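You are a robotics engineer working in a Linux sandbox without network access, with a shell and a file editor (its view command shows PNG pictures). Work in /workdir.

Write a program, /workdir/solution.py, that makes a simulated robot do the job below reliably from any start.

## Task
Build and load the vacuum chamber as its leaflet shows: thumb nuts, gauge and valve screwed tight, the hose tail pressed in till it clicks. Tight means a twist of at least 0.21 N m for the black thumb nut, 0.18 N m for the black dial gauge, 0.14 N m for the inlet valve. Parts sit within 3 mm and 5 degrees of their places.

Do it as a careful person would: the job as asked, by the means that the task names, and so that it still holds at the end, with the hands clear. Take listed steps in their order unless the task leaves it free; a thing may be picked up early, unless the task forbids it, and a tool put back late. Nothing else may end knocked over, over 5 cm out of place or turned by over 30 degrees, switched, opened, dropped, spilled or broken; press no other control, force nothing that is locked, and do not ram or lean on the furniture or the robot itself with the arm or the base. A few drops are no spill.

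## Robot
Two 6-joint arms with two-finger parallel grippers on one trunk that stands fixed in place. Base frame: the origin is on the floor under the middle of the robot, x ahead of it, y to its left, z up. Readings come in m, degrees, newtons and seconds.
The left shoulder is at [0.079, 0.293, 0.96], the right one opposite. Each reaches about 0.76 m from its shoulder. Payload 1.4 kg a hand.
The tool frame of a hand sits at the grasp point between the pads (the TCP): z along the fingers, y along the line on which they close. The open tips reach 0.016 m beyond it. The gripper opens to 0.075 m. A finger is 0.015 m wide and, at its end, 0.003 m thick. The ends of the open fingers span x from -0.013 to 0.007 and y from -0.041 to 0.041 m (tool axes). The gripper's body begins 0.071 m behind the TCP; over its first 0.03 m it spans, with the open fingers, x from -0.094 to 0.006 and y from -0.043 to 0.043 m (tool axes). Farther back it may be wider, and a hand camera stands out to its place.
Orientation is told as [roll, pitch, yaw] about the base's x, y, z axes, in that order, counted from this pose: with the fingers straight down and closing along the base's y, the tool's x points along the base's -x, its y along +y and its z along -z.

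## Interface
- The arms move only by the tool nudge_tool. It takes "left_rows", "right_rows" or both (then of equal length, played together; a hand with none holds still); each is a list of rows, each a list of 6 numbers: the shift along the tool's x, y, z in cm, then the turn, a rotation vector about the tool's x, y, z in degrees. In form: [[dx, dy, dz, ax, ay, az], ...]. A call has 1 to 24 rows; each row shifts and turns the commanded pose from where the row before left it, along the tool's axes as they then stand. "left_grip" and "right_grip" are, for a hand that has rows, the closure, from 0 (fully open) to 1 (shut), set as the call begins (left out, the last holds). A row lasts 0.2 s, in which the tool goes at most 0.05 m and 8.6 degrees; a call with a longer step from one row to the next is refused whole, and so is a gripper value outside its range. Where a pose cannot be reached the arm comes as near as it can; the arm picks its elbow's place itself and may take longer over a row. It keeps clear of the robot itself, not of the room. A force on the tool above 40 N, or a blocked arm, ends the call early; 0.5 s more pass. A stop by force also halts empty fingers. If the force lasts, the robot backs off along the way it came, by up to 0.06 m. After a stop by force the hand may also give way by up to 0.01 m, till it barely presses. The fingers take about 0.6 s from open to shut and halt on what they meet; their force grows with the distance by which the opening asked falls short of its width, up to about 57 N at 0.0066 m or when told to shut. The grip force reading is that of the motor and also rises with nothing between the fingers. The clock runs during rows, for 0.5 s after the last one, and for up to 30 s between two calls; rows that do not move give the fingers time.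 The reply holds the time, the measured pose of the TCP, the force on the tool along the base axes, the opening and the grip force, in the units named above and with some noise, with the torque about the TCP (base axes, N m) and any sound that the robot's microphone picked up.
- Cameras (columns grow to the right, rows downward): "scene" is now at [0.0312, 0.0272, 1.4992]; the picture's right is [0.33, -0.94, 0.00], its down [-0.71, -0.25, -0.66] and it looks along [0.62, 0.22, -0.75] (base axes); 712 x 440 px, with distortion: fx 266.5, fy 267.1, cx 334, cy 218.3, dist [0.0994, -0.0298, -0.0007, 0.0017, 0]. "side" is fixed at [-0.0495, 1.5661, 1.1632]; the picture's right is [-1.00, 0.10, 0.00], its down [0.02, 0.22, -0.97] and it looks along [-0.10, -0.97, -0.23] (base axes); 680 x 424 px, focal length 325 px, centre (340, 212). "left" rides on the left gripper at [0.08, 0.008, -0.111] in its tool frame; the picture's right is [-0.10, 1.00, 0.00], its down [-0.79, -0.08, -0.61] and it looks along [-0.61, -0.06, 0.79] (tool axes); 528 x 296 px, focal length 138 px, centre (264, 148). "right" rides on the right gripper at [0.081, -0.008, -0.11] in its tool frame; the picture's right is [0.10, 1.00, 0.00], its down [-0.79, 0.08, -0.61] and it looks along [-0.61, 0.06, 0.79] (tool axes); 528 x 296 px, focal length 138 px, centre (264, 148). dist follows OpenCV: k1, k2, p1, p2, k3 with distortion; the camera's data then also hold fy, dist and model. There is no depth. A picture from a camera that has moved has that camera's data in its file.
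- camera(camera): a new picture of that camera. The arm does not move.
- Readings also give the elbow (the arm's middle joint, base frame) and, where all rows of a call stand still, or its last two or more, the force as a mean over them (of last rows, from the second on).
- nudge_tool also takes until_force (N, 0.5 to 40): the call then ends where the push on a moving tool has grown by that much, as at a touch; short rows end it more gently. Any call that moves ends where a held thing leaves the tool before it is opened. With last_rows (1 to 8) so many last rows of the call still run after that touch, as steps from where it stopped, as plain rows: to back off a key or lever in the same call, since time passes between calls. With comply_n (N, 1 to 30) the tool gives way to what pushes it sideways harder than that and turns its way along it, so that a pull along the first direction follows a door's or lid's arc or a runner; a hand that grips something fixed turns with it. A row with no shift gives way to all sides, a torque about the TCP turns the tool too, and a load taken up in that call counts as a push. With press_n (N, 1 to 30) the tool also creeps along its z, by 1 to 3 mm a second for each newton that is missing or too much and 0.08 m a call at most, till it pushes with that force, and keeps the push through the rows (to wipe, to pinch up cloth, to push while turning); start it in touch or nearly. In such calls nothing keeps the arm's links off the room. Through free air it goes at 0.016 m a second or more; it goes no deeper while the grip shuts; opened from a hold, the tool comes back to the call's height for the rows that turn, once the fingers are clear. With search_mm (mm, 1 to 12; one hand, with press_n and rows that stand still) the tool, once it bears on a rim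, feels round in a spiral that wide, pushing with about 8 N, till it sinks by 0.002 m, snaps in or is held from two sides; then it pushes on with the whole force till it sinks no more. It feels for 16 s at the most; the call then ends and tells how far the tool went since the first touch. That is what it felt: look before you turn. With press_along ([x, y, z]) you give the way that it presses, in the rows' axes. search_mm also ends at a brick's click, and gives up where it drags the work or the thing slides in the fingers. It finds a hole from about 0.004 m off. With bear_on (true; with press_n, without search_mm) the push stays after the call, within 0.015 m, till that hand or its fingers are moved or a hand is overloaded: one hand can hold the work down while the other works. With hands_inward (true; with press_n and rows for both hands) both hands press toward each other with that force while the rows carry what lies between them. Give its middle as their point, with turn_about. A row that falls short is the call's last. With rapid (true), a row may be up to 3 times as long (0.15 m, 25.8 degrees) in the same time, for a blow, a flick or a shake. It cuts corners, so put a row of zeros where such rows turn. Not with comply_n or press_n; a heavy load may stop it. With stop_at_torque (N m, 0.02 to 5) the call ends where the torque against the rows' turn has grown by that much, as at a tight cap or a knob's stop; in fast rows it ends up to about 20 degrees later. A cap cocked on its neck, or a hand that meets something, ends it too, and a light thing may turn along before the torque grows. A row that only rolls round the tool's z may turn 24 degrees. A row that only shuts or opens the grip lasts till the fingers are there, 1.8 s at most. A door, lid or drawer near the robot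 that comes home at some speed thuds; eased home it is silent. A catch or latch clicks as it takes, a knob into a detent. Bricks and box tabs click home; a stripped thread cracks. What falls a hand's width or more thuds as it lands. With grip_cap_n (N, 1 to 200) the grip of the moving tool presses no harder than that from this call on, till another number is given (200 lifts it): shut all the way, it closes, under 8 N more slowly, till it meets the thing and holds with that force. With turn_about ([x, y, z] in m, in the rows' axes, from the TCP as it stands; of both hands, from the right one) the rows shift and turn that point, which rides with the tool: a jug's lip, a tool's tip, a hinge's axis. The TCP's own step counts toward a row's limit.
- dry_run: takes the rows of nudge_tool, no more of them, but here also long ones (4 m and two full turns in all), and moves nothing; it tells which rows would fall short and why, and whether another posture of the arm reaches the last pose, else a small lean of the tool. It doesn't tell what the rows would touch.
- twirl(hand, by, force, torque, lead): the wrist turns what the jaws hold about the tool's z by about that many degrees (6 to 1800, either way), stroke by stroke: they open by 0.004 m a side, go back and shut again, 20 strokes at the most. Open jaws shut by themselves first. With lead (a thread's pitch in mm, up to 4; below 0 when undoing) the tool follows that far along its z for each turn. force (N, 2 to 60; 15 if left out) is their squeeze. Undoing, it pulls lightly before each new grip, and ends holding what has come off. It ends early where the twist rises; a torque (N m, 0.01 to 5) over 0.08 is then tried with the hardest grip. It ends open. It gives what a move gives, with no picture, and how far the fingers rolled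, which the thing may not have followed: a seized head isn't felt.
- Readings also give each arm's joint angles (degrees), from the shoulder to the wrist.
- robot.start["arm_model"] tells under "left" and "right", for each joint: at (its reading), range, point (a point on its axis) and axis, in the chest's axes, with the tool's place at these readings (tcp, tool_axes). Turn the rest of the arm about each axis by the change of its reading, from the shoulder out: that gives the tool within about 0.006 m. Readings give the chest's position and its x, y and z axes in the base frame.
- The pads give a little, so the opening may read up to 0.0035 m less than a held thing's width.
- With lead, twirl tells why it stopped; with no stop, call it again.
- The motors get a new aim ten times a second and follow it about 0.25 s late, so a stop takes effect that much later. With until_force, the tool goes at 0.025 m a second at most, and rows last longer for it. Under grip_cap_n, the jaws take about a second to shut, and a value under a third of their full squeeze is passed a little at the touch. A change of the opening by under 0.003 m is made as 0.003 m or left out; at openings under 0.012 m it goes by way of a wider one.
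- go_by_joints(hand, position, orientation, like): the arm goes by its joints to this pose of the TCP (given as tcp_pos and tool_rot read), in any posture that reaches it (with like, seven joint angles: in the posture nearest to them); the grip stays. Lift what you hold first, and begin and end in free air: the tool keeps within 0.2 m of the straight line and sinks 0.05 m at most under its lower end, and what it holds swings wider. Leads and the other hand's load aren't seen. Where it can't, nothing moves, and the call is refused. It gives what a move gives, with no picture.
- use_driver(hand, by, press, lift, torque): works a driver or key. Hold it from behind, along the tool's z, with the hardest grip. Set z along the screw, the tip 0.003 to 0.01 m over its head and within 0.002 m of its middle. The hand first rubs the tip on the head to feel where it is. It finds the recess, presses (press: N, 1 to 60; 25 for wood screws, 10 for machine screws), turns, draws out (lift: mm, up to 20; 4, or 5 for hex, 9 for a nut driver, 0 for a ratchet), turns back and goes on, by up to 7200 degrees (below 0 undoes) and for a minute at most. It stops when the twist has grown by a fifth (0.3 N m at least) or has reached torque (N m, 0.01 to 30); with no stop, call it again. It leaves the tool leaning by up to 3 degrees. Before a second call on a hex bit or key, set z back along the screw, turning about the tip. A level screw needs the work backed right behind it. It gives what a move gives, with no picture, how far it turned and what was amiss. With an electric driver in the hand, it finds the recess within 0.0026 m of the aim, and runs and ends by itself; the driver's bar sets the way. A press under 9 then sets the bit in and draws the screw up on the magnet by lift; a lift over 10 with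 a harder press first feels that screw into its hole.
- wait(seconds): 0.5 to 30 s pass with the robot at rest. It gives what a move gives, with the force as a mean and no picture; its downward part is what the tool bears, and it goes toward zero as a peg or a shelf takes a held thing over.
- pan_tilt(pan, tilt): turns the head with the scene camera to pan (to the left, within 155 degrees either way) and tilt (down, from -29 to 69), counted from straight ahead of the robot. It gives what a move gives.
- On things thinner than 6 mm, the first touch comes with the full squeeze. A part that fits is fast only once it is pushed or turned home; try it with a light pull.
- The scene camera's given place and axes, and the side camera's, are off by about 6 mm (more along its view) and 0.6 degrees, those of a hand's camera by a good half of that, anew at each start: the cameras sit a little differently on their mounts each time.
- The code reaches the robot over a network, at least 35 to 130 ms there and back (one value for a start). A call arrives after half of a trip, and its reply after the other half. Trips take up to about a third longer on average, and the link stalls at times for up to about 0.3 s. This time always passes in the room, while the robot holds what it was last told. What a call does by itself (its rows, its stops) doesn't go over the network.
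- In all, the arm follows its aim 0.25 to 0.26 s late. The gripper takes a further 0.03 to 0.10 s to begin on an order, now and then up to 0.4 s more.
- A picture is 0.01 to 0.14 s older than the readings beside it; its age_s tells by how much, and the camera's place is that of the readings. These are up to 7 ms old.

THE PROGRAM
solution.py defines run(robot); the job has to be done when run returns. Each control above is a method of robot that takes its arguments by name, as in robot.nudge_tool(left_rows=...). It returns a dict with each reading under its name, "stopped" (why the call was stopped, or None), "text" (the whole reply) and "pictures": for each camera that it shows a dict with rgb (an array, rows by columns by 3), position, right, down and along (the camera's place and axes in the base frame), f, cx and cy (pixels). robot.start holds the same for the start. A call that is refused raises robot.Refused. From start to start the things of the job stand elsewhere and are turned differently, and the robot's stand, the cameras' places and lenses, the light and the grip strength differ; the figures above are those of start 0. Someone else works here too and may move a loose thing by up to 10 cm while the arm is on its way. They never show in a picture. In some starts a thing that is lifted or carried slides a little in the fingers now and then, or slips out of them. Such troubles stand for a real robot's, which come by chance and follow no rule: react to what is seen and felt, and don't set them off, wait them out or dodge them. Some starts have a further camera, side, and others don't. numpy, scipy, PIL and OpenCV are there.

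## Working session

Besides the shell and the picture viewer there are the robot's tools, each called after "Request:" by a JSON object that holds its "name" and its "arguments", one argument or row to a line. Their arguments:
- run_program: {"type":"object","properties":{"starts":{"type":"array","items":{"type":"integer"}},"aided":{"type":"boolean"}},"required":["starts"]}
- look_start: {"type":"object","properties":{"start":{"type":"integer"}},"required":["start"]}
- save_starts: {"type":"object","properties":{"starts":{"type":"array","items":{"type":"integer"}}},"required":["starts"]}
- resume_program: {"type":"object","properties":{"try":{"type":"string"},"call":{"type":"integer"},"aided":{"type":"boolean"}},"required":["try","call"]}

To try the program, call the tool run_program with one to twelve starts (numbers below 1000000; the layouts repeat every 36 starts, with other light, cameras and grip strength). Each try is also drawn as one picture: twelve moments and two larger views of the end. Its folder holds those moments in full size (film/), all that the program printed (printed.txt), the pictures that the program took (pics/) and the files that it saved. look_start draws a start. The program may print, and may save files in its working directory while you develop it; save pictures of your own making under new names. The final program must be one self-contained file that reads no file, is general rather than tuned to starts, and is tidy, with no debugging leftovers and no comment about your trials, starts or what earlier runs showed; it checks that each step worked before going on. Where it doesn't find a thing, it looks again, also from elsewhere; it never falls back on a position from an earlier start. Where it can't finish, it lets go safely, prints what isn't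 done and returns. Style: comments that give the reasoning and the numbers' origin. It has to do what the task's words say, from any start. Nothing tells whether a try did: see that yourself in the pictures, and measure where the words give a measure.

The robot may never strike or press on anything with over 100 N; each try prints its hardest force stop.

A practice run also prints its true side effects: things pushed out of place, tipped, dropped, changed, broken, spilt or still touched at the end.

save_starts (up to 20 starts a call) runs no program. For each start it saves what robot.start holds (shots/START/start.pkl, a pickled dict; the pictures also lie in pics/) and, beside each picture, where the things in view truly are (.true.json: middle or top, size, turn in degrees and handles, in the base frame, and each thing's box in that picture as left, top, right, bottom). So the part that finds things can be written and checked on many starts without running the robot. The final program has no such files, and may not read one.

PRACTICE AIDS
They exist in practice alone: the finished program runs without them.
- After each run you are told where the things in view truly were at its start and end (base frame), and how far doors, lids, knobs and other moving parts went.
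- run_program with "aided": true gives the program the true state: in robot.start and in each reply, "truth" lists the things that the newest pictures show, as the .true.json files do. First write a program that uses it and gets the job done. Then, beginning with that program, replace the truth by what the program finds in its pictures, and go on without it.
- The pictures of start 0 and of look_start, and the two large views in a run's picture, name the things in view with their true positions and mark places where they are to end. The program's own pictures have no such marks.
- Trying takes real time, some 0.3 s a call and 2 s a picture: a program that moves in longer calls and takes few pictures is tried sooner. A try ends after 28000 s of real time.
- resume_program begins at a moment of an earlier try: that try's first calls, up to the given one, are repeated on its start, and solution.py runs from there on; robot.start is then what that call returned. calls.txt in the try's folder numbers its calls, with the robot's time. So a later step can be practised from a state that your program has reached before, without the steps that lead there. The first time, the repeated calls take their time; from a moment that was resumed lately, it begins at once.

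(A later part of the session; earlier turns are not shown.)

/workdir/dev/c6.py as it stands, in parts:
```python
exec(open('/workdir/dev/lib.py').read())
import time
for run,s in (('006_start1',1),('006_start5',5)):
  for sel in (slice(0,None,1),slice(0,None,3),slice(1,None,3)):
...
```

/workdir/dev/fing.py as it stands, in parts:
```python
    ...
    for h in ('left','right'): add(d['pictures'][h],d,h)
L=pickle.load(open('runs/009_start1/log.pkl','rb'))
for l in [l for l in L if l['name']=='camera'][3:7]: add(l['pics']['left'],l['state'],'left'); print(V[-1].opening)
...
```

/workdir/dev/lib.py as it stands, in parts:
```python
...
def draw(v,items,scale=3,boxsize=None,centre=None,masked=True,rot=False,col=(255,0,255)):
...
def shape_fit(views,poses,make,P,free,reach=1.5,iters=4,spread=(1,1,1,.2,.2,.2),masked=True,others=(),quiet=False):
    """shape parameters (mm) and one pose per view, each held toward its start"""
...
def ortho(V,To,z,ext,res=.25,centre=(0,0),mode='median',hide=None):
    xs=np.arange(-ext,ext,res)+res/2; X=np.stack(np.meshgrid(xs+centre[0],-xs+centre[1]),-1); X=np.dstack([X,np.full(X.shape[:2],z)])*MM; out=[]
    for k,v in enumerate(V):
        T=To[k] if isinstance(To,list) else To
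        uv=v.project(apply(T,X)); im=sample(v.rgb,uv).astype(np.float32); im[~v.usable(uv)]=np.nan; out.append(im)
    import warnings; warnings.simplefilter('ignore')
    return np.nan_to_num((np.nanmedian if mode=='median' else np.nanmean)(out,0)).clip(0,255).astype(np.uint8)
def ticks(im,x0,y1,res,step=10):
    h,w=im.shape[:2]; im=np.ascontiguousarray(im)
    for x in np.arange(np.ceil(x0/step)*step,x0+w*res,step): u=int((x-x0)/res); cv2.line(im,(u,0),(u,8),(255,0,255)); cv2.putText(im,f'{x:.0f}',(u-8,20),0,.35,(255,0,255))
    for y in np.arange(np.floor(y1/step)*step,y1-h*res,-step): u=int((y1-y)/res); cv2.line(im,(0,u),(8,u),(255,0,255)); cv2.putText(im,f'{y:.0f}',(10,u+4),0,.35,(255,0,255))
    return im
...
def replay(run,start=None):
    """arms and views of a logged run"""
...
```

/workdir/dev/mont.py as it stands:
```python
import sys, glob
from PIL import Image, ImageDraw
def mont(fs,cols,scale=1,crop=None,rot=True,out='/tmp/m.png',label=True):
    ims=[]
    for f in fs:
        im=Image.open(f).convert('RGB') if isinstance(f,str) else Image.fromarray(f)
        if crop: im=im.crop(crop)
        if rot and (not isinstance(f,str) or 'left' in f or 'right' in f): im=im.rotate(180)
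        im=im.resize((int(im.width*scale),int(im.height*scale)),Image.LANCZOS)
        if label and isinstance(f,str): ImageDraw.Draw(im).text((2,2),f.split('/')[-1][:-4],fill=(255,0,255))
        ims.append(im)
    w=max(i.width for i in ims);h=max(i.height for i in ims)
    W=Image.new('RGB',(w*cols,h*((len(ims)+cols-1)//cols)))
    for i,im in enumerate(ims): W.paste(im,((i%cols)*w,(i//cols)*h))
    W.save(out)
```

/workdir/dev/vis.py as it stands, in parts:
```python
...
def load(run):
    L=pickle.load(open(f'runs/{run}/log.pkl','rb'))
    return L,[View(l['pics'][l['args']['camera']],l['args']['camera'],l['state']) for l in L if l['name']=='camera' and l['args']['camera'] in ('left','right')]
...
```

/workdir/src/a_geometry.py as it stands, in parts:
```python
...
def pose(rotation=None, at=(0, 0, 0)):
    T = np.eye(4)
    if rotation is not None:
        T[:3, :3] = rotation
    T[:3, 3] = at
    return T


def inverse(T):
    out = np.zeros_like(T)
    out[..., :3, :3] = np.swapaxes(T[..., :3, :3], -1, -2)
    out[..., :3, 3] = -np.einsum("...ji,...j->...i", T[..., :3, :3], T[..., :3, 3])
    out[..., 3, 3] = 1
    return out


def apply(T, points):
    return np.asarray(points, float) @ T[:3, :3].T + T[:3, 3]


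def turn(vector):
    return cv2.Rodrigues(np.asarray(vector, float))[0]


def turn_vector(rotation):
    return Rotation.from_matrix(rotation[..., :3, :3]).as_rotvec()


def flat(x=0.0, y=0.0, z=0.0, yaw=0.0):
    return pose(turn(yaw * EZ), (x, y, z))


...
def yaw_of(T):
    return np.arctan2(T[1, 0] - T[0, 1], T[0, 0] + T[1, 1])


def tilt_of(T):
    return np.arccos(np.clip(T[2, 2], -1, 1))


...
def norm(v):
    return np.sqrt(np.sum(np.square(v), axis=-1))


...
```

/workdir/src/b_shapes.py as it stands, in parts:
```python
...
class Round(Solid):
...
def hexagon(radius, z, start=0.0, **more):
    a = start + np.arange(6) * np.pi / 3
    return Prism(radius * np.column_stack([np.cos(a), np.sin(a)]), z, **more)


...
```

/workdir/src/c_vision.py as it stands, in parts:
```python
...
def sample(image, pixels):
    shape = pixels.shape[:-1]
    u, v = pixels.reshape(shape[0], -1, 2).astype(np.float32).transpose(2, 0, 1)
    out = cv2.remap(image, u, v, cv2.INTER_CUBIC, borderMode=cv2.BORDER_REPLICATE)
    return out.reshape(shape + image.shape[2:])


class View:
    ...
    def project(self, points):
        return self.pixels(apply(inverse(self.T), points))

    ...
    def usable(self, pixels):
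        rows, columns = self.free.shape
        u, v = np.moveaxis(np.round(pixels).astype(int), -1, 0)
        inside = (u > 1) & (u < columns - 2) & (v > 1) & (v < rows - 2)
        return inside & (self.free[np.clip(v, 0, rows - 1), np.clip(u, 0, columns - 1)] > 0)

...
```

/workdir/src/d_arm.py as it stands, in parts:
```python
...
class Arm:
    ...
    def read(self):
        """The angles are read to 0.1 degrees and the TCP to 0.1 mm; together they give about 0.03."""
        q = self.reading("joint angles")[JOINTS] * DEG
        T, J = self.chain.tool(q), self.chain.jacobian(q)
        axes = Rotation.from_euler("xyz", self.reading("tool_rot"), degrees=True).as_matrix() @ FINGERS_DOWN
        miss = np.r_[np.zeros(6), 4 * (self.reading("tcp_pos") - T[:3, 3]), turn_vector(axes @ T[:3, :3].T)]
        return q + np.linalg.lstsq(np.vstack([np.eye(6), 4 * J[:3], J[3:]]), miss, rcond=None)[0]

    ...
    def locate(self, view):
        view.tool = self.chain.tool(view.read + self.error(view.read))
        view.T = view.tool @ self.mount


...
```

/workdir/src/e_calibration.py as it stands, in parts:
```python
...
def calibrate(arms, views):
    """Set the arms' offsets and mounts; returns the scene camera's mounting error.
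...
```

```bash
cd /workdir; cat > /tmp/a.py <<'E'
exec(open('/workdir/dev/lib.py').read())
L,arms,V=replay('009_start1',1)
for k,v in enumerate(V): print(k,v.arm.side if v.arm else 'scene',v.T[:3,3])
mont([np.ascontiguousarray(v.rgb) for v in V[7:27]],4,0.75,out='/tmp/m.png')
mont([np.ascontiguousarray(v.rgb) for v in V[27:-1]],4,0.75,out='/tmp/m2.png')
E
python /tmp/a.py; ls runs/009_start1 | head; ls start0/pics; cat shots/1/pics/*scene.true.json | head -c 3000
```

```text
0 right [ 0.283 -0.131  1.006]
1 right [ 0.283 -0.131  1.006]
2 right [ 0.283 -0.131  1.006]
3 left [0.214 0.034 1.076]
4 left [0.214 0.034 1.076]
5 left [0.214 0.034 1.076]
6 left [0.214 0.034 1.076]
7 left [0.352 0.161 1.025]
8 left [0.299 0.178 0.958]
9 left [0.331 0.277 0.966]
10 left [0.405 0.292 0.973]
11 left [0.292 0.211 0.928]
12 left [0.534 0.203 0.969]
13 left [0.399 0.339 0.953]
14 left [0.397 0.43  0.974]
15 left [0.531 0.479 0.889]
16 left [0.4   0.479 0.95 ]
17 left [0.27  0.497 0.912]
18 left [0.217 0.496 0.869]
19 left [0.197 0.498 0.827]
20 left [0.199 0.458 0.943]
21 left [0.221 0.359 0.925]
22 left [0.18  0.367 0.882]
23 right [ 0.359 -0.1    0.981]
24 right [ 0.437 -0.15   0.911]
25 right [ 0.473 -0.223  0.91 ]
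26 right [ 0.403 -0.152  0.97 ]
27 right [ 0.278 -0.121  0.917]
28 right [ 0.249 -0.129  0.856]
29 right [ 0.221 -0.126  0.834]
30 right [ 0.217 -0.209  0.826]
31 right [ 0.236 -0.268  0.922]
32 right [ 0.297 -0.266  0.989]
33 right [ 0.303 -0.227  0.929]
34 right [ 0.375 -0.242  0.931]
35 right [ 0.248 -0.113  0.961]
36 scene [0.02  0.012 1.482]
calls.txt
film
film.png
log.pkl
pics
printed.txt
solution.py
000_left.json
000_left.png
000_right.json
000_right.png
000_scene.json
000_scene.png
000_side.json
000_side.png
{"time_s": 0.0, "things": [{"name": "chamber base", "centre": [0.426, 0.148, 0.82], "size": [0.176, 0.176, 0.16], "yaw": -89.0, "tilt": 0, "foot_top_z": [0.74, 0.9], "box": [275, 180, 345, 244]}, {"name": "flat black gasket", "centre": [0.334, 0.484, 0.754], "size": [0.12, 0.12, 0.004], "yaw": -85.0, "tilt": 0, "foot_top_z": [0.752, 0.756], "box": [140, 198, 186, 245]}, {"name": "red rim gasket", "centre": [0.6, 0.456, 0.745], "size": [0.12, 0.12, 0.01], "yaw": 88.0, "tilt": 0, "foot_top_z": [0.74, 0.75], "box": [191, 132, 233, 156]}, {"name": "clear chamber tube", "centre": [0.5, 0.309, 0.795], "size": [0.108, 0.108, 0.11], "yaw": -91.0, "tilt": 0, "foot_top_z": [0.74, 0.85], "box": [219, 130, 269, 194]}, {"name": "white blank cradle", "centre": [0.575, 0.138, 0.75], "size": [0.075, 0.03, 0.02], "yaw": 177.0, "tilt": 0, "foot_top_z": [0.74, 0.76], "box": [323, 169, 328, 175]}, {"name": "steel sinker weight", "centre": [0.275, 0.343, 0.752], "size": [0.078, 0.03, 0.024], "yaw": 21.0, "tilt": 0, "foot_top_z": [0.74, 0.764], "box": [202, 237, 219, 273]}, {"name": "chamber lid", "centre": [0.511, -0.138, 0.76], "size": [0.141, 0.151, 0.016], "yaw": -91.0, "tilt": 0, "foot_top_z": [0.752, 0.768], "box": [399, 175, 461, 226]}, {"name": "maple pen blank", "centre":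 [0.374, -0.221, 0.785], "size": [0.02, 0.02, 0.08], "yaw": -95.0, "tilt": 0, "foot_top_z": [0.745, 0.825], "box": [462, 236, 475, 257]}, {"name": "maple pen blank", "centre": [0.37, -0.266, 0.785], "size": [0.02, 0.02, 0.08], "yaw": -95.0, "tilt": 0, "foot_top_z": [0.745, 0.825], "box": [484, 239, 508, 262]}, {"name": "maple pen blank", "centre": [0.366, -0.311, 0.785], "size": [0.02, 0.02, 0.08], "yaw": -95.0, "tilt": 0, "foot_top_z": [0.745, 0.825], "box": [506, 244, 532, 267]}, {"name": "wide steel washer", "centre": [0.322, -0.066, 0.767], "size": [0.022, 0.022, 0.002], "yaw": -95.0, "tilt": 0, "foot_top_z": [0.766, 0.768], "box": [390, 256, 400, 266]}, {"name": "wide steel washer", "centre": [0.317, -0.122, 0.767], "size": [0.022, 0.022, 0.002], "yaw": -95.0, "tilt": 0, "foot_top_z": [0.766, 0.768], "box": [416, 262, 426, 272]}, {"name": "wide steel washer", "centre": [0.312, -0.178, 0.767], "size": [0.022, 0.022, 0.002], "yaw": -95.0, "tilt": 0, "foot_top_z": [0.766, 0.768], "box": [442, 268, 453, 279]}, {"name": "blue sealing ring", "centre": [0.307, -0.233, 0.767], "size": [0.02, 0.02, 0.003], "yaw": -95.0, "tilt": 0, "foot_top_z": [0.766, 0.769], "box": [470, 276, 481, 286]}, {"name": "blue sealing ring", "centre": [0.302, -0.289, 0.767], "size": [0.02, 0.02, 0.003], "yaw": -95.0, "tilt": 0, "foot_top_z": [0.766, 0.769], "box": [499, 283, 510, 293]}, {"name": "black thumb nut", "centre": [0.551, -0.003, 0.747], "size": [0.03, 0.03, 0.015], "yaw": -97.0, "tilt": 0, "foot_top_z": [0.74, 0.755], "box": [371, 169, 383, 182]}]}
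```

View /tmp/m.png

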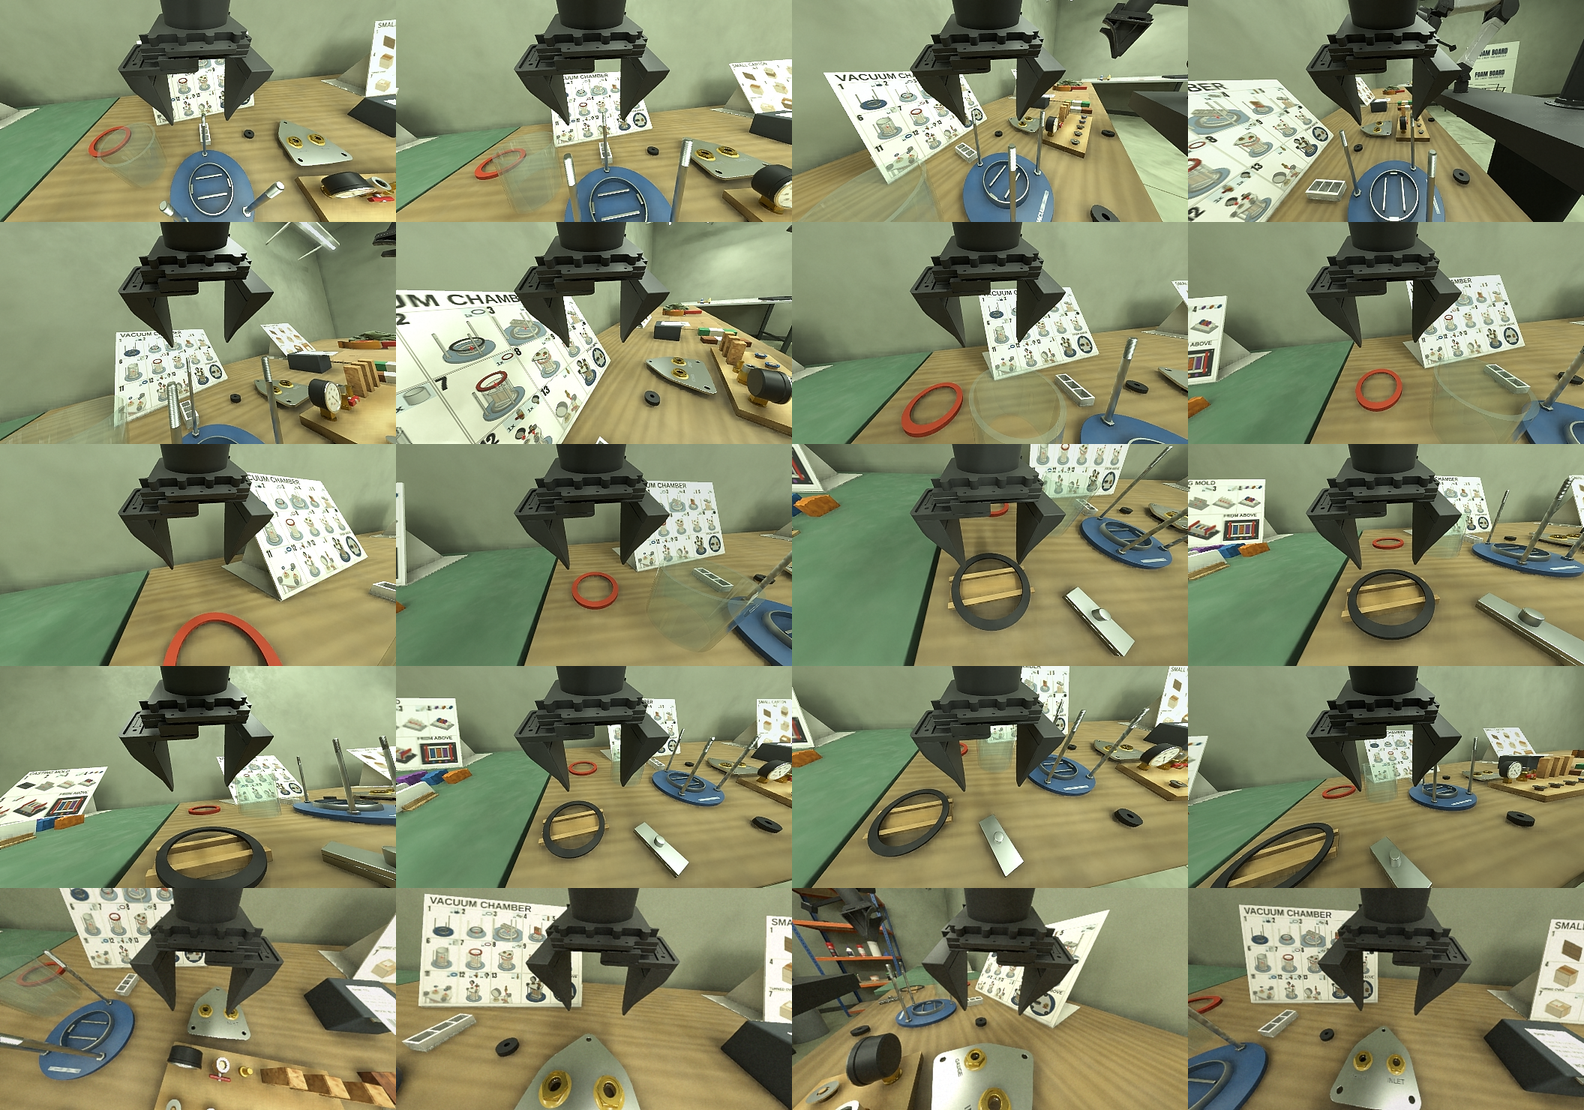

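View /tmp/m2.png

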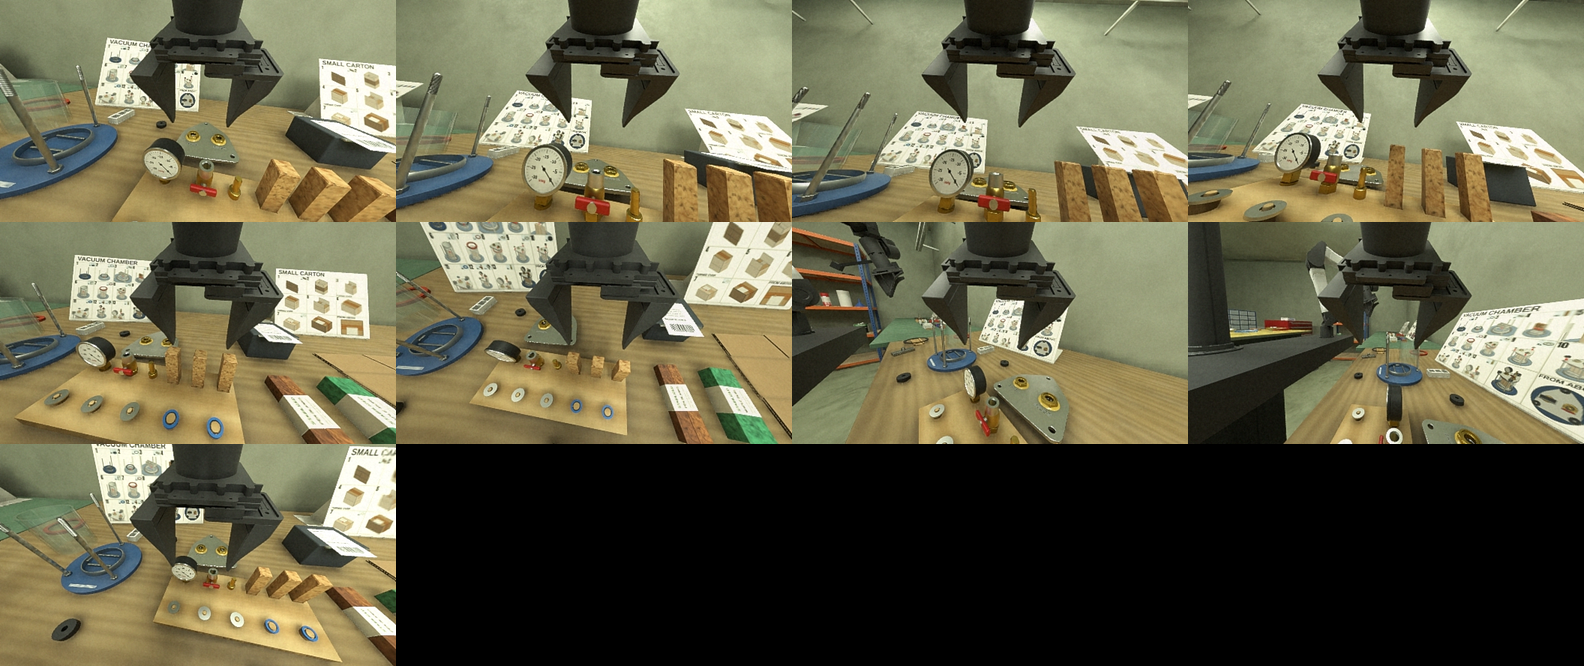

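```bash
cd /workdir; cat > /tmp/a.py <<'E'
exec(open('/workdir/dev/lib.py').read())
import time
L,arms,V=replay('009_start1',1)
L6,arms6,V6=replay('006_start1',1)
for v in V6:
    if v.arm: v.arm=arms[v.arm.side]
t=time.time()
use=V[7:]+V6
E=calibrate([arms['left'],arms['right']],use)
print(time.time()-t)
for h in arms: print(h,arms[h].offsets/DEG, arms[h].mount[:3,3]*1000)
print(E[:3,3]*1000,turn_vector(E)/DEG)
for v in V[:7]: v.arm.locate(v)
pickle.dump(({h:(a.offsets,a.mount) for h,a in arms.items()},[v.T for v in V],[v.T for v in V6]),open('runs/009_start1/cal.pkl','wb'))
E
python /tmp/a.py
```

```text
61.80852913856506
left [ 0.781  0.882  0.086  0.186 -0.586 -1.803] [  79.085   10.568 -107.815]
right [-1.146  1.077  0.122  2.696  0.141  1.397] [  77.68    -4.002 -110.587]
[ -5.266 -14.706   9.923] [-1.357  0.44   1.243]
```

```bash
cd /workdir; cat >> dev/lib.py <<'E'
def load1():
    """start 1 close-ups (009) and base views (006), bundle adjusted"""
    L,arms,V=replay('009_start1',1); L6,_,V6=replay('006_start1',1)
    cal,P,P6=pickle.load(open('/workdir/runs/009_start1/cal.pkl','rb'))
    for h in arms: arms[h].offsets,arms[h].mount=cal[h]
    for v,T in zip(V+V6,P+P6): v.T=T
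    return arms,V,V6
def sideview(v,T,xr,zr,res=.25,y=0):
    """picture resampled on the plane y=const of frame T (mm)"""
    xs=np.arange(xr[0],xr[1],res)+res/2; zs=np.arange(zr[1],zr[0],-res)-res/2
    X,Z=np.meshgrid(xs,zs); P=np.dstack([X,0*X+y,Z])*MM
    uv=v.project(apply(T,P)); im=sample(v.rgb,uv); im[~v.usable(uv)]=0
    return ticks(im,xr[0],zr[1],res)
def facing(v,x,y,z=.74):
    """frame at (x,y,z) whose -y points to the camera"""
    d=np.array([x,y])-v.T[:2,3]; return flat(x,y,z,np.arctan2(d[1],d[0])-np.pi/2)
def top(V,T,z,ext,res=.25,centre=(0,0),mode='median'): return ticks(ortho(V,T,z,ext,res,centre,mode),centre[0]-ext,centre[1]+ext,res)
def show(ims,cols,scale=1,out='/tmp/m.png'): mont([np.ascontiguousarray(i) for i in ims],cols,scale,rot=False,out=out)
E
cat > /tmp/a.py <<'E'
exec(open('/workdir/dev/lib.py').read())
arms,V,V6=load1()
B=flat(.426,.148,.74,-89*DEG)
vs=[v for v in V[7:12]+V6[:-1] if v.arm]
vs=sorted(vs,key=lambda v:norm(v.T[:3,3]-B[:3,3]))[:25]
show([top(vs,B,z,100,.27) for z in (12,20)],2)
E
python /tmp/a.py
```

```text
(no output)
```

View /tmp/m.png

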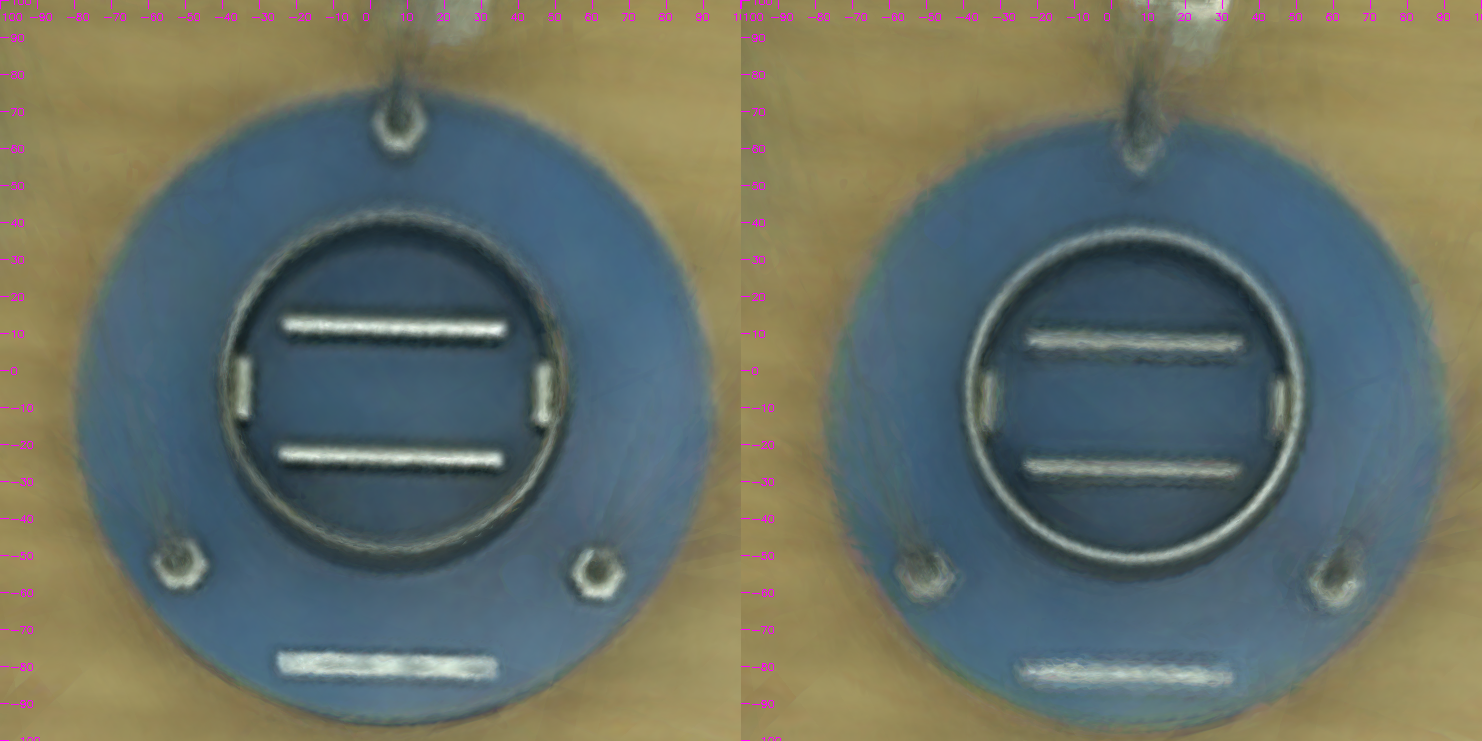

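```bash
cd /workdir; cat > /tmp/a.py <<'E'
exec(open('/workdir/dev/lib.py').read())
arms,V,V6=load1()
B=flat(.426,.148,.74,-89*DEG)@flat(.006,-.006,0,-1*DEG)
vs=[v for v in V[7:12]+V6[:-1] if v.arm]
vs=sorted(vs,key=lambda v:norm(v.T[:3,3]-B[:3,3]))[:28]
BLUE=(-.5,-.5,.7); STEEL=(1,.2,-.3)
def make(P):
    a=P['a']*DEG
    rods=[(0,P['r'])]+[(s*P['r']*np.cos(a),-P['r']*np.sin(a)) for s in (1,-1)]
    m=[Round(P['R'],(0,P['h']),tone=BLUE),Round(P['ro'],(P['h'],P['hs']),hole=P['ri'],edges='tT',tone=STEEL)]
    for s in (1,-1):
        m.append(box((-P['lx'],P['lx']),sorted((s*P['y0'],s*P['y1'])),(P['h'],P['hr']),edges='t',tone=STEEL))
        m.append(box(sorted((s*P['x0'],s*P['x1'])),(-P['ly'],P['ly']),(P['h'],P['hr']),edges='t',tone=STEEL))
    for at in rods:
        m+= [Round(P['rr'],(P['h']+5,P['H']),at=at,edges='ts'),hexagon(P['rh'],(P['h'],P['hn']),at=at,start=np.pi/6*0,edges='t',tone=STEEL)]
    m.append(box((-P['bx'],P['bx']),(-P['b1'],-P['b0']),(P['h'],P['h']+.1),edges='t',tone=STEEL))
    return m
P=dict(R=88,h=10,ro=46.5,ri=43.5,hs=20,lx=30,y0=16.3,y1=19.3,hr=14,x0=39,x1=42,ly=8,r=75,a=40,rr=3.5,H=160,rh=7.5,hn=14,bx=30,b0=72,b1=78)
f=Fit(vs,make(P),B,(8,8,8,1,1,2),reaches=(6,5,4,3,2,1.5)); print(f.T[:3,3],turn_vector(f.T)/DEG,f.match)
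poses=[f.T]*len(vs)
P,poses=shape_fit(vs,poses,make,P,[k for k in P if k!='R'],reach=2,iters=5,spread=(.7,.7,.7,.15,.15,.15))
f=Fit(vs,make(P),f.T,(8,8,8,1,1,2)); print(f.T[:3,3],turn_vector(f.T)/DEG,f.match)
P,poses=shape_fit(vs,[f.T]*len(vs),make,P,[k for k in P],reach=1.5,iters=5,spread=(.7,.7,.7,.15,.15,.15))
f=Fit(vs,make(P),f.T,(8,8,8,1,1,2)); print(f.T[:3,3],turn_vector(f.T)/DEG,f.match)
show([draw(vs[k],[(make(P),poses[k])],4,(760,700),rot=True) for k in (0,5)],2)
E
python /tmp/a.py
```

```text
[0.42  0.142 0.738] [ -1.006   0.989 -90.248] 0.6344149430257068
{'h': 7.31, 'ro': 46.03, 'ri': 43.45, 'hs': 21.42, 'lx': 29.76, 'y0': 16.04, 'y1': 19.24, 'hr': 15.88, 'x0': 38.38, 'x1': 41.83, 'ly': 7.81, 'r': 73.79, 'a': 39.96, 'rr': 3.5, 'H': 160.32, 'rh': 7.63, 'hn': 13.5, 'bx': 30.24, 'b0': 69.61, 'b1': 75.59} rms 0.287
[0.42  0.142 0.738] [ -1.1     0.736 -90.431] 0.8366741024811546
{'R': 87.49, 'h': 8.44, 'ro': 45.88, 'ri': 43.29, 'hs': 22.32, 'lx': 29.63, 'y0': 16.0, 'y1': 19.16, 'hr': 16.84, 'x0': 38.24, 'x1': 41.68, 'ly': 7.74, 'r': 73.46, 'a': 39.95, 'rr': 3.56, 'H': 160.73, 'rh': 7.6, 'hn': 14.46, 'bx': 30.07, 'b0': 69.39, 'b1': 75.33} rms 0.237
[0.42  0.142 0.737] [ -1.061   0.707 -90.429] 0.8441320344717705
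```

View /tmp/m.png

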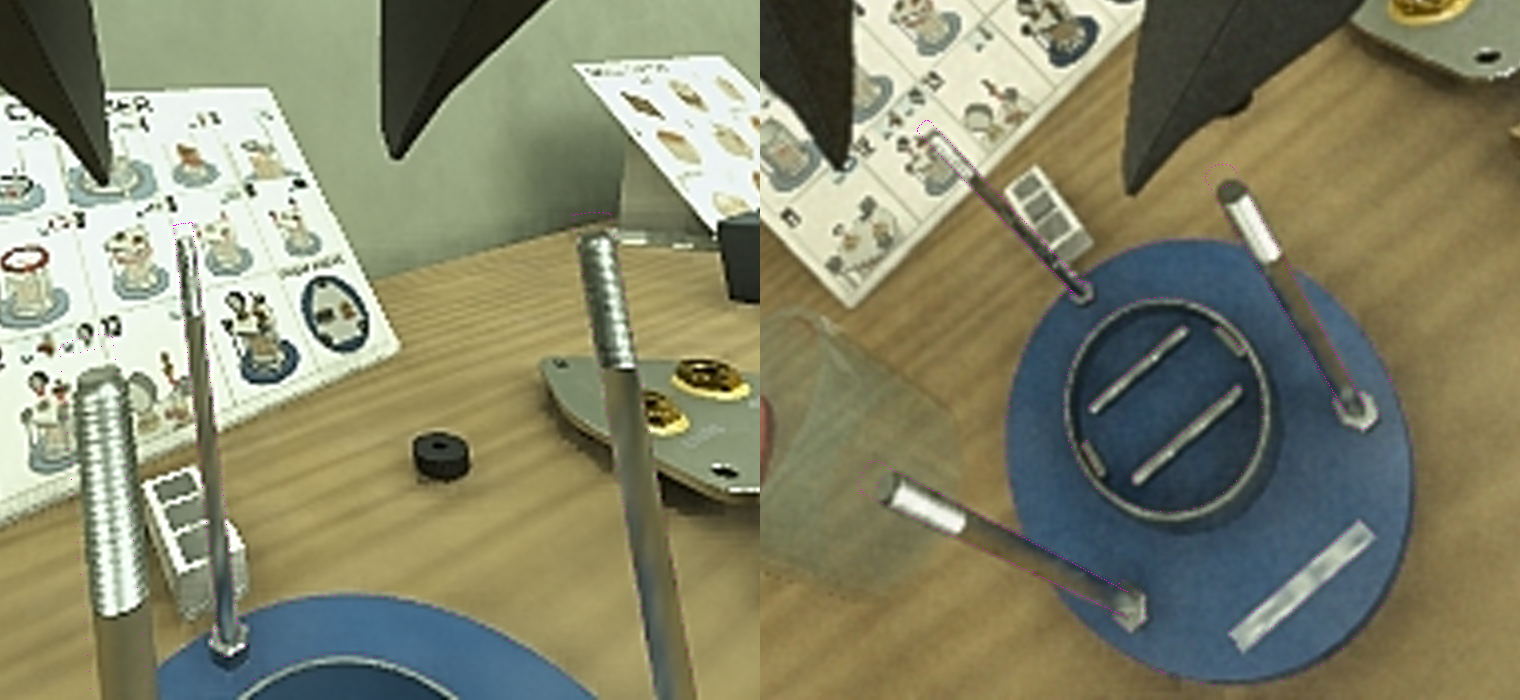

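```bash
cd /workdir; python - <<'E'
s=open('/tmp/a.py').read()
i=s.index("P=dict(")
s=s[:i]+'''P=dict(R=88,h=12,ro=46,ri=43.4,hs=26,lx=30,y0=16,y1=19.3,hr=20.4,x0=38.5,x1=41.8,ly=8,r=74,a=40,rr=3.6,H=160,rh=7.6,hn=18,bx=30,b0=70,b1=76)
B=pose(turn(np.array([-1.06,.707,-90.43])*DEG),(.42,.142,.7335))
f=Fit(vs,make(P),B,(8,8,8,1,1,2),reaches=(4,3,2,1.5)); print(f.T[:3,3],turn_vector(f.T)/DEG,f.match)
for i in range(2):
    P,poses=shape_fit(vs,[f.T]*len(vs),make,P,[k for k in P if k not in('R','h')],reach=1.5,iters=5,spread=(1.5,1.5,1.5,.2,.2,.2))
    f=Fit(vs,make(P),f.T,(8,8,8,1,1,2)); print(f.T[:3,3]*1000,turn_vector(f.T)/DEG,f.match)
pickle.dump(f.T,open('/tmp/B1.pkl','wb'))
v=vs[0]; ims=[]
for at in ((0,74),(56.7,-47.6),(-56.7,-47.6)):
    p=apply(f.T,(at[0]*MM,at[1]*MM,0)); F=facing(v,*p); F=pose(f.T[:3,:3]@turn(EZ*(yaw_of(F)-yaw_of(f.T))),p)
    ims.append(sideview(v,F,(-15,15),(115,170),.1))
show(ims,3)
'''
open('/tmp/a.py','w').write(s)
E
python /tmp/a.py; cat > /tmp/b.py <<'E'
exec(open('/workdir/dev/lib.py').read())
arms,V,V6=load1()
def crop(k,p,size=(500,440),sc=5): return draw(V[k],[],sc,size,centre=p,rot=True)
ims=[crop(13,(.572,.132,.745),sc=8),crop(10,(.572,.132,.745),sc=8),crop(24,(.572,.132,.745),sc=8),crop(18,(.27,.338,.75),sc=4),crop(17,(.27,.338,.75)),crop(22,(.27,.338,.75))]
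show(ims,3,out='/tmp/m2.png')
E
python /tmp/b.py
```

```text
[0.42  0.142 0.733] [ -1.009   0.693 -90.405] 0.8372369189320349
{'ro': 46.27, 'ri': 43.65, 'hs': 25.51, 'lx': 29.92, 'y0': 16.12, 'y1': 19.34, 'hr': 19.93, 'x0': 38.53, 'x1': 42.05, 'ly': 7.82, 'r': 74.09, 'a': 40.01, 'rr': 3.6, 'H': 159.03, 'rh': 7.67, 'hn': 17.66, 'bx': 30.26, 'b0': 70.13, 'b1': 76.06} rms 0.24
[420.017 141.774 733.464] [ -1.042   0.724 -90.404] 0.8366833967635542
{'ro': 46.27, 'ri': 43.65, 'hs': 25.48, 'lx': 29.91, 'y0': 16.12, 'y1': 19.34, 'hr': 19.9, 'x0': 38.52, 'x1': 42.04, 'ly': 7.83, 'r': 74.09, 'a': 40.01, 'rr': 3.6, 'H': 158.87, 'rh': 7.67, 'hn': 17.63, 'bx': 30.24, 'b0': 70.14, 'b1': 76.06} rms 0.239
[420.014 141.776 733.511] [ -1.045   0.73  -90.404] 0.8365704730687387
```

View /tmp/m.png

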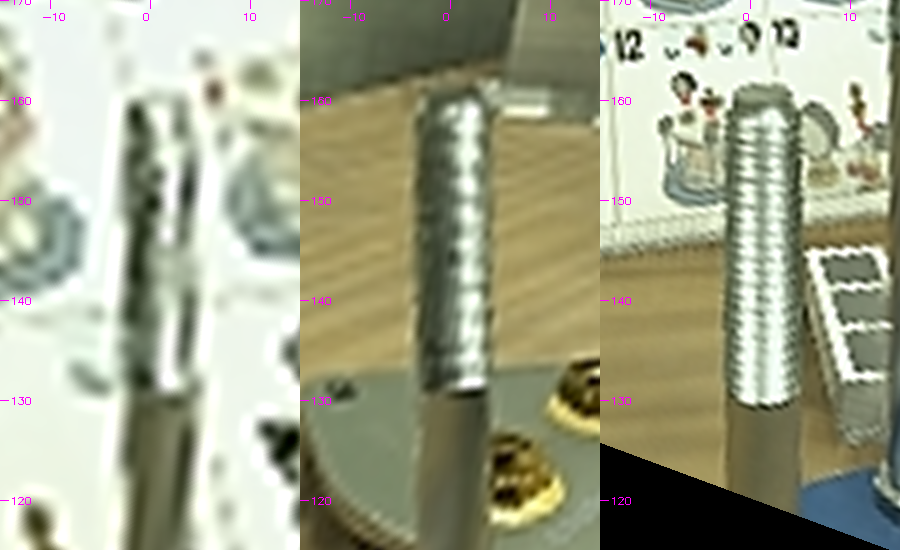

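View /tmp/m2.png

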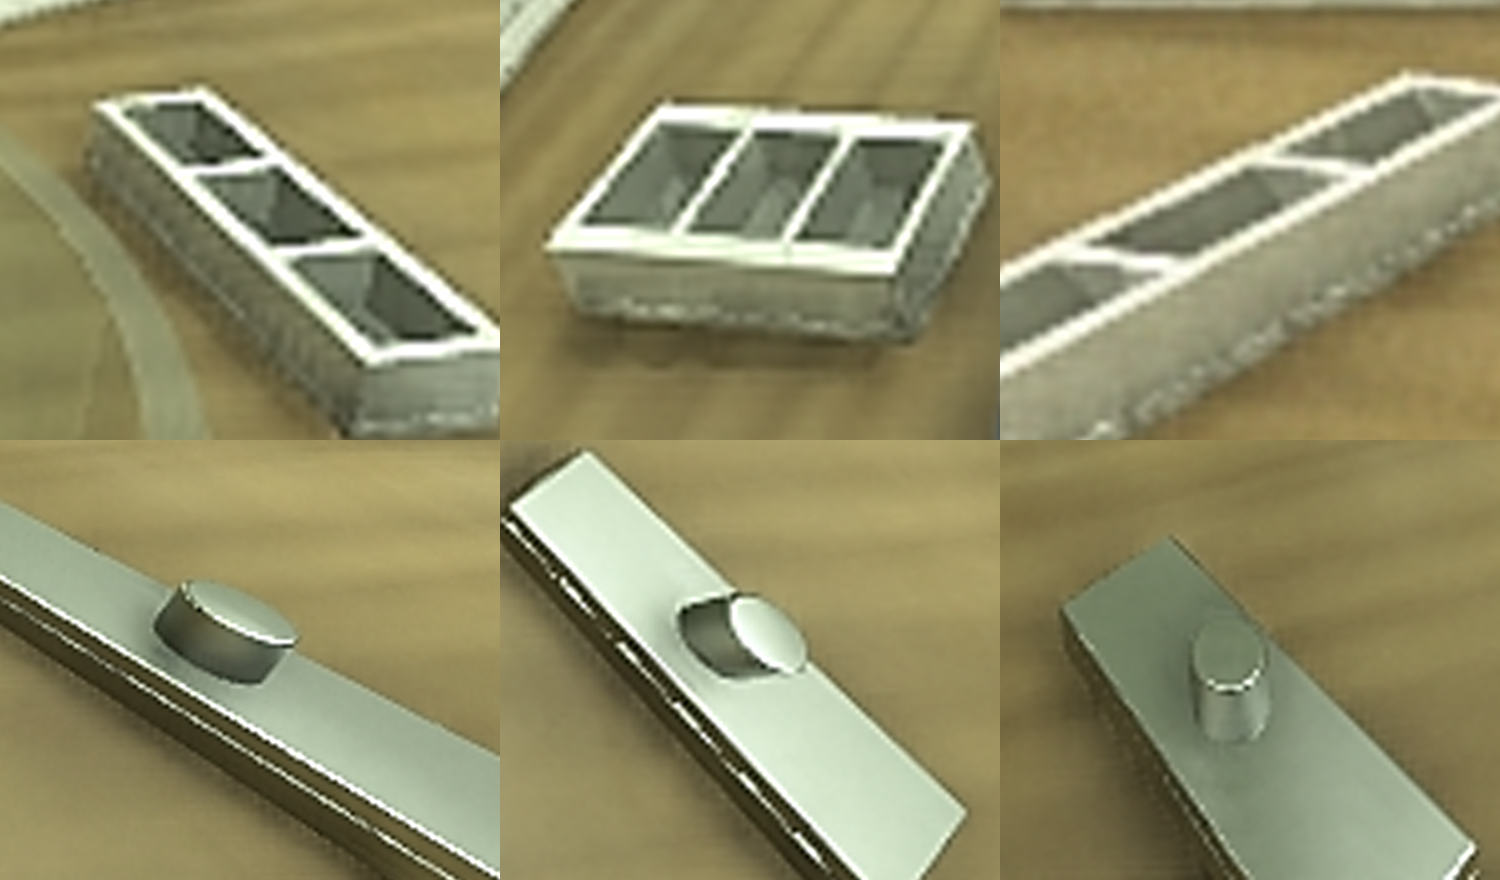

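```bash
cd /workdir; cat > /tmp/a.py <<'E'
exec(open('/workdir/dev/lib.py').read())
arms,V,V6=load1()
B=pickle.load(open('/tmp/B1.pkl','rb'))
G=flat(.426,.148,.74,-89*DEG)@inverse(B)
cal,P,P6=pickle.load(open('/workdir/runs/009_start1/cal.pkl','rb'))
pickle.dump((cal,[G@T for T in P],[G@T for T in P6]),open('/workdir/runs/009_start1/cal.pkl','wb'))
E
python /tmp/a.py; cat >> dev/lib.py <<'E'
def nearest(V,p,n,margin=12):
    vs=[v for v in V if v.arm and v.usable(v.project(np.array(p))+np.array([[0,0],[margin,0],[-margin,0],[0,margin],[0,-margin]])).all()]
    return sorted(vs,key=lambda v:apply(inverse(v.T),p)[2])[:n]
def measure_part(V,make,P,T,free,n=12,others=(),h=.01,spread=(4,4,3,.5,.5,3),reaches=(4,3,2,1.5,1.5),masked=True):
    vs=nearest(V,T[:3,3]+h*EZ,n)
    for i in range(2):
        f=Fit(vs,make(P),T,spread,others,reaches=reaches if i==0 else (2,1.5),start=None if i==0 else f.T)
        P,poses=shape_fit(vs,[f.T]*len(vs),make,P,free,reach=2 if i==0 else 1.5,iters=4,spread=(1,1,1,.2,.2,.2),others=others,quiet=i==0)
    print('  at',f.T[:3,3]*1000,'yaw',yaw_of(f.T)/DEG,'tilt',tilt_of(f.T)/DEG,'match',round(f.match,2),len(vs))
    return P,vs,poses
E
cat > /tmp/b.py <<'E'
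exec(open('/workdir/dev/lib.py').read())
arms,V,V6=load1(); A=V[7:]+V6; ims=[]
LIGHT=(1,0,0)
def cradle(P):
    m=[box((-P['a'],P['a']),(-P['b'],P['b']),(0,20),tone=(1,-.5,.5))]
    for k in (-1,0,1): m.append(box((k*P['p']-P['c'],k*P['p']+P['c']),(-P['d'],P['d']),(19.9,20),edges='t',tone=DARK,clear=True))
    return m
P,vs,ps=measure_part(A,cradle,dict(a=37.5,b=15,p=24,c=11,d=11),flat(.575,.138,.74,177*DEG),list('abpcd'))
ims.append(top(vs,ps,20,45,.18))
def sinker(P): return [box((-P['a'],P['a']),(-P['b'],P['b']),(P['l'],P['h']),edges='t'),box((-P['a2'],P['a2']),(-P['b2'],P['b2']),(0,P['l2']),edges='b'),Round(P['r'],(P['h'],24),edges='tsb')]
P,vs,ps=measure_part(A,sinker,dict(a=39,b=13,h=14,l=6,r=6,a2=39,b2=15,l2=6),flat(.275,.343,.74,21*DEG),['a','b','h','r','a2','b2'])
ims.append(top(vs,ps,P['h'],45,.18))
for v,T in list(zip(vs,ps))[:2]: ims.append(sideview(v,T,(-45,45),(-20,40),.18,y=15*np.sign(apply(inverse(T),v.T[:3,3])[1])))
def ring(P): return [Round(P['R'],(0,P['h']),hole=P['r'],edges='tbTB',tone=P['tone'])]
P,vs,ps=measure_part(A,ring,dict(R=60,r=47,h=4,tone=DARK),flat(.334,.484,.752,-85*DEG),['R','r'])
ims.append(top(vs,ps,-1,80,.32))
P,vs,ps=measure_part(A,ring,dict(R=60,r=46,h=10,tone=(0,1,0)),flat(.6,.456,.74,0),['R','r','h'])
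ims.append(draw(vs[0],[(ring(P),ps[0])],3,500,rot=True))
def tube(P): return [Round(P['R'],(0,110),hole=P['r'],edges='tbT',clear=True)]
P,vs,ps=measure_part(A,tube,dict(R=54,r=49),flat(.5,.309,.74,0),['R','r'],h=.08)
ims.append(top(vs,ps,110,62,.25))
def nut(P): return [Round(P['R'],(0,P['h']),tone=DARK),Round(P['r'],(P['h']-.1,P['h']),edges='t',clear=True)]
P,vs,ps=measure_part(A,nut,dict(R=15,r=4,h=15),flat(.551,-.003,.74,0),['R','r','h'])
ims.append(draw(V[21],[],8,500,centre=(.26,.11,.745),rot=True))
show(ims,4,.8)
E
python /tmp/b.py
```

```text
{'a': 37.35, 'b': 14.88, 'p': 23.88, 'c': 9.77, 'd': 10.23} rms 0.223
  at [574.548 138.58  739.614] yaw 176.83849869766058 tilt 0.32681484599114735 match 0.91 12
{'a': 38.44, 'b': 14.56, 'h': 12.35, 'r': 6.61, 'a2': 38.95, 'b2': 13.89} rms 0.217
  at [275.029 341.866 738.071] yaw 21.70044358856924 tilt 0.3242950895544392 match 0.79 12
{'R': 59.75, 'r': 48.5} rms 0.132
  at [332.274 483.667 751.642] yaw -84.99996584894602 tilt 0.6122556542387452 match 0.81 12
{'R': 59.76, 'r': 46.69, 'h': 9.45} rms 0.193
  at [598.924 456.219 739.957] yaw 1.2088658979556434e-06 tilt 0.12509242479556235 match 0.66 12
{'R': 53.94, 'r': 48.73} rms 0.208
  at [499.695 308.51  739.298] yaw 1.8985308660131483e-06 tilt 0.041763720580933125 match 0.6 12
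{'R': 14.73, 'r': 3.84, 'h': 16.05} rms 0.208
  at [551.285  -1.791 738.514] yaw -6.879977682136603e-05 tilt 0.20764161125843095 match 0.72 12
```

View /tmp/m.png

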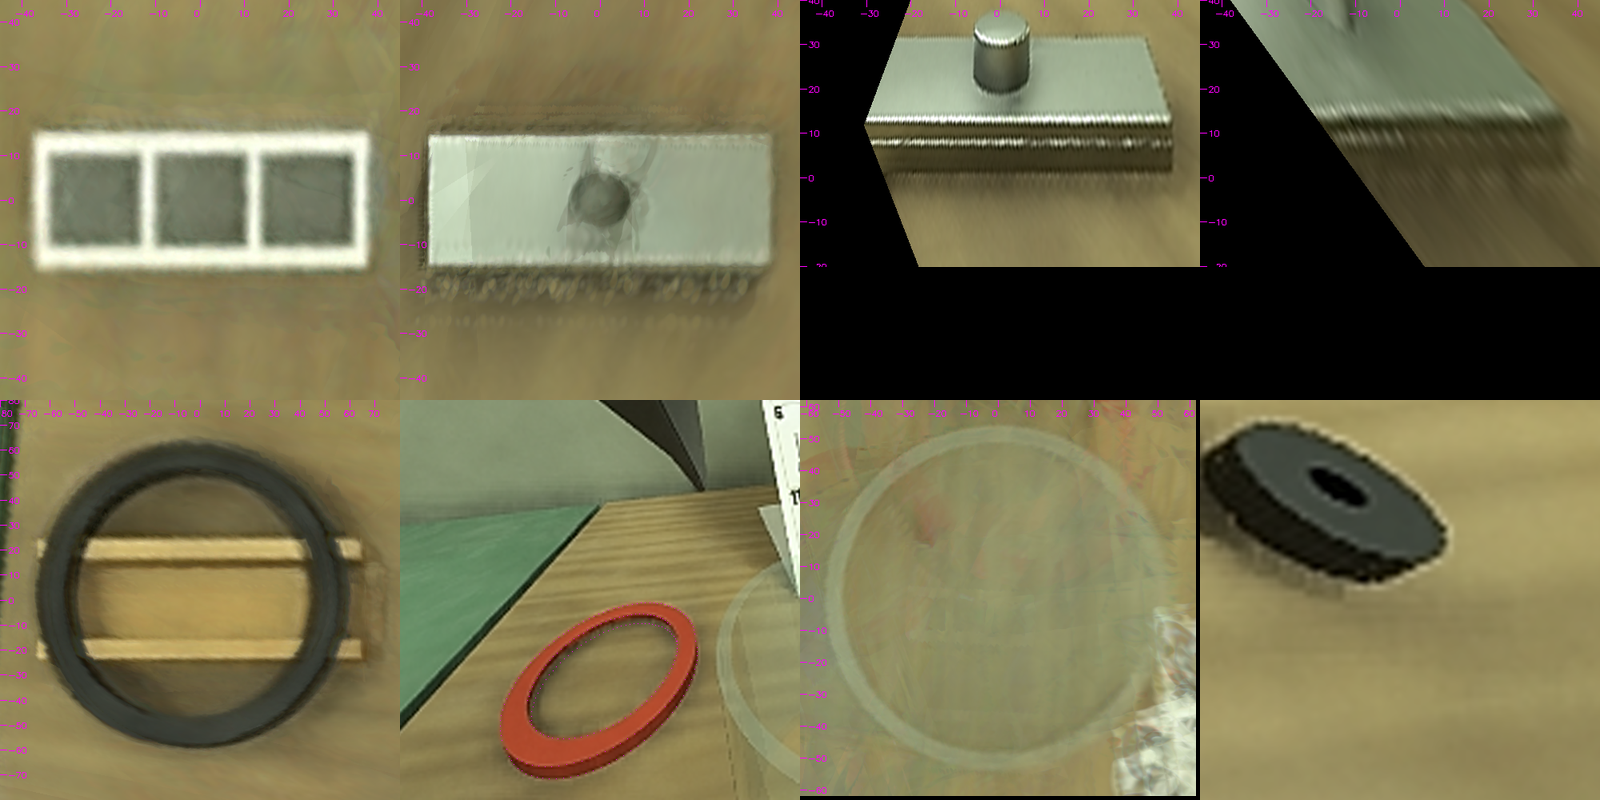

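```bash
cd /workdir; cat > /tmp/b.py <<'E'
exec(open('/workdir/dev/lib.py').read())
arms,V,V6=load1(); A=V[7:]+V6; ims=[]
T=flat(.511,-.138,.752,-91*DEG); vs=nearest(A,(.511,-.138,.76),8)
ims.append(top(vs,T,10,90,.24)); ims.append(top(vs,T,16,90,.24))
ims.append(draw(V[24],[],3,(750,560),centre=(.511,-.138,.76),rot=True))
ims.append(draw(V[33],[],4,(750,560),centre=(.511,-.138,.76),rot=True))
show(ims,2)
T=flat(.317,-.122,.74,-95*DEG); vs=[V[k] for k in (23,27,30,31,32,35,28,29)]
ims=[top(vs,T,z,175,.45,centre=(55,30)) for z in (15,27)]
show(ims,2,out='/tmp/m2.png')
E
python /tmp/b.py
```

```text
(no output)
```

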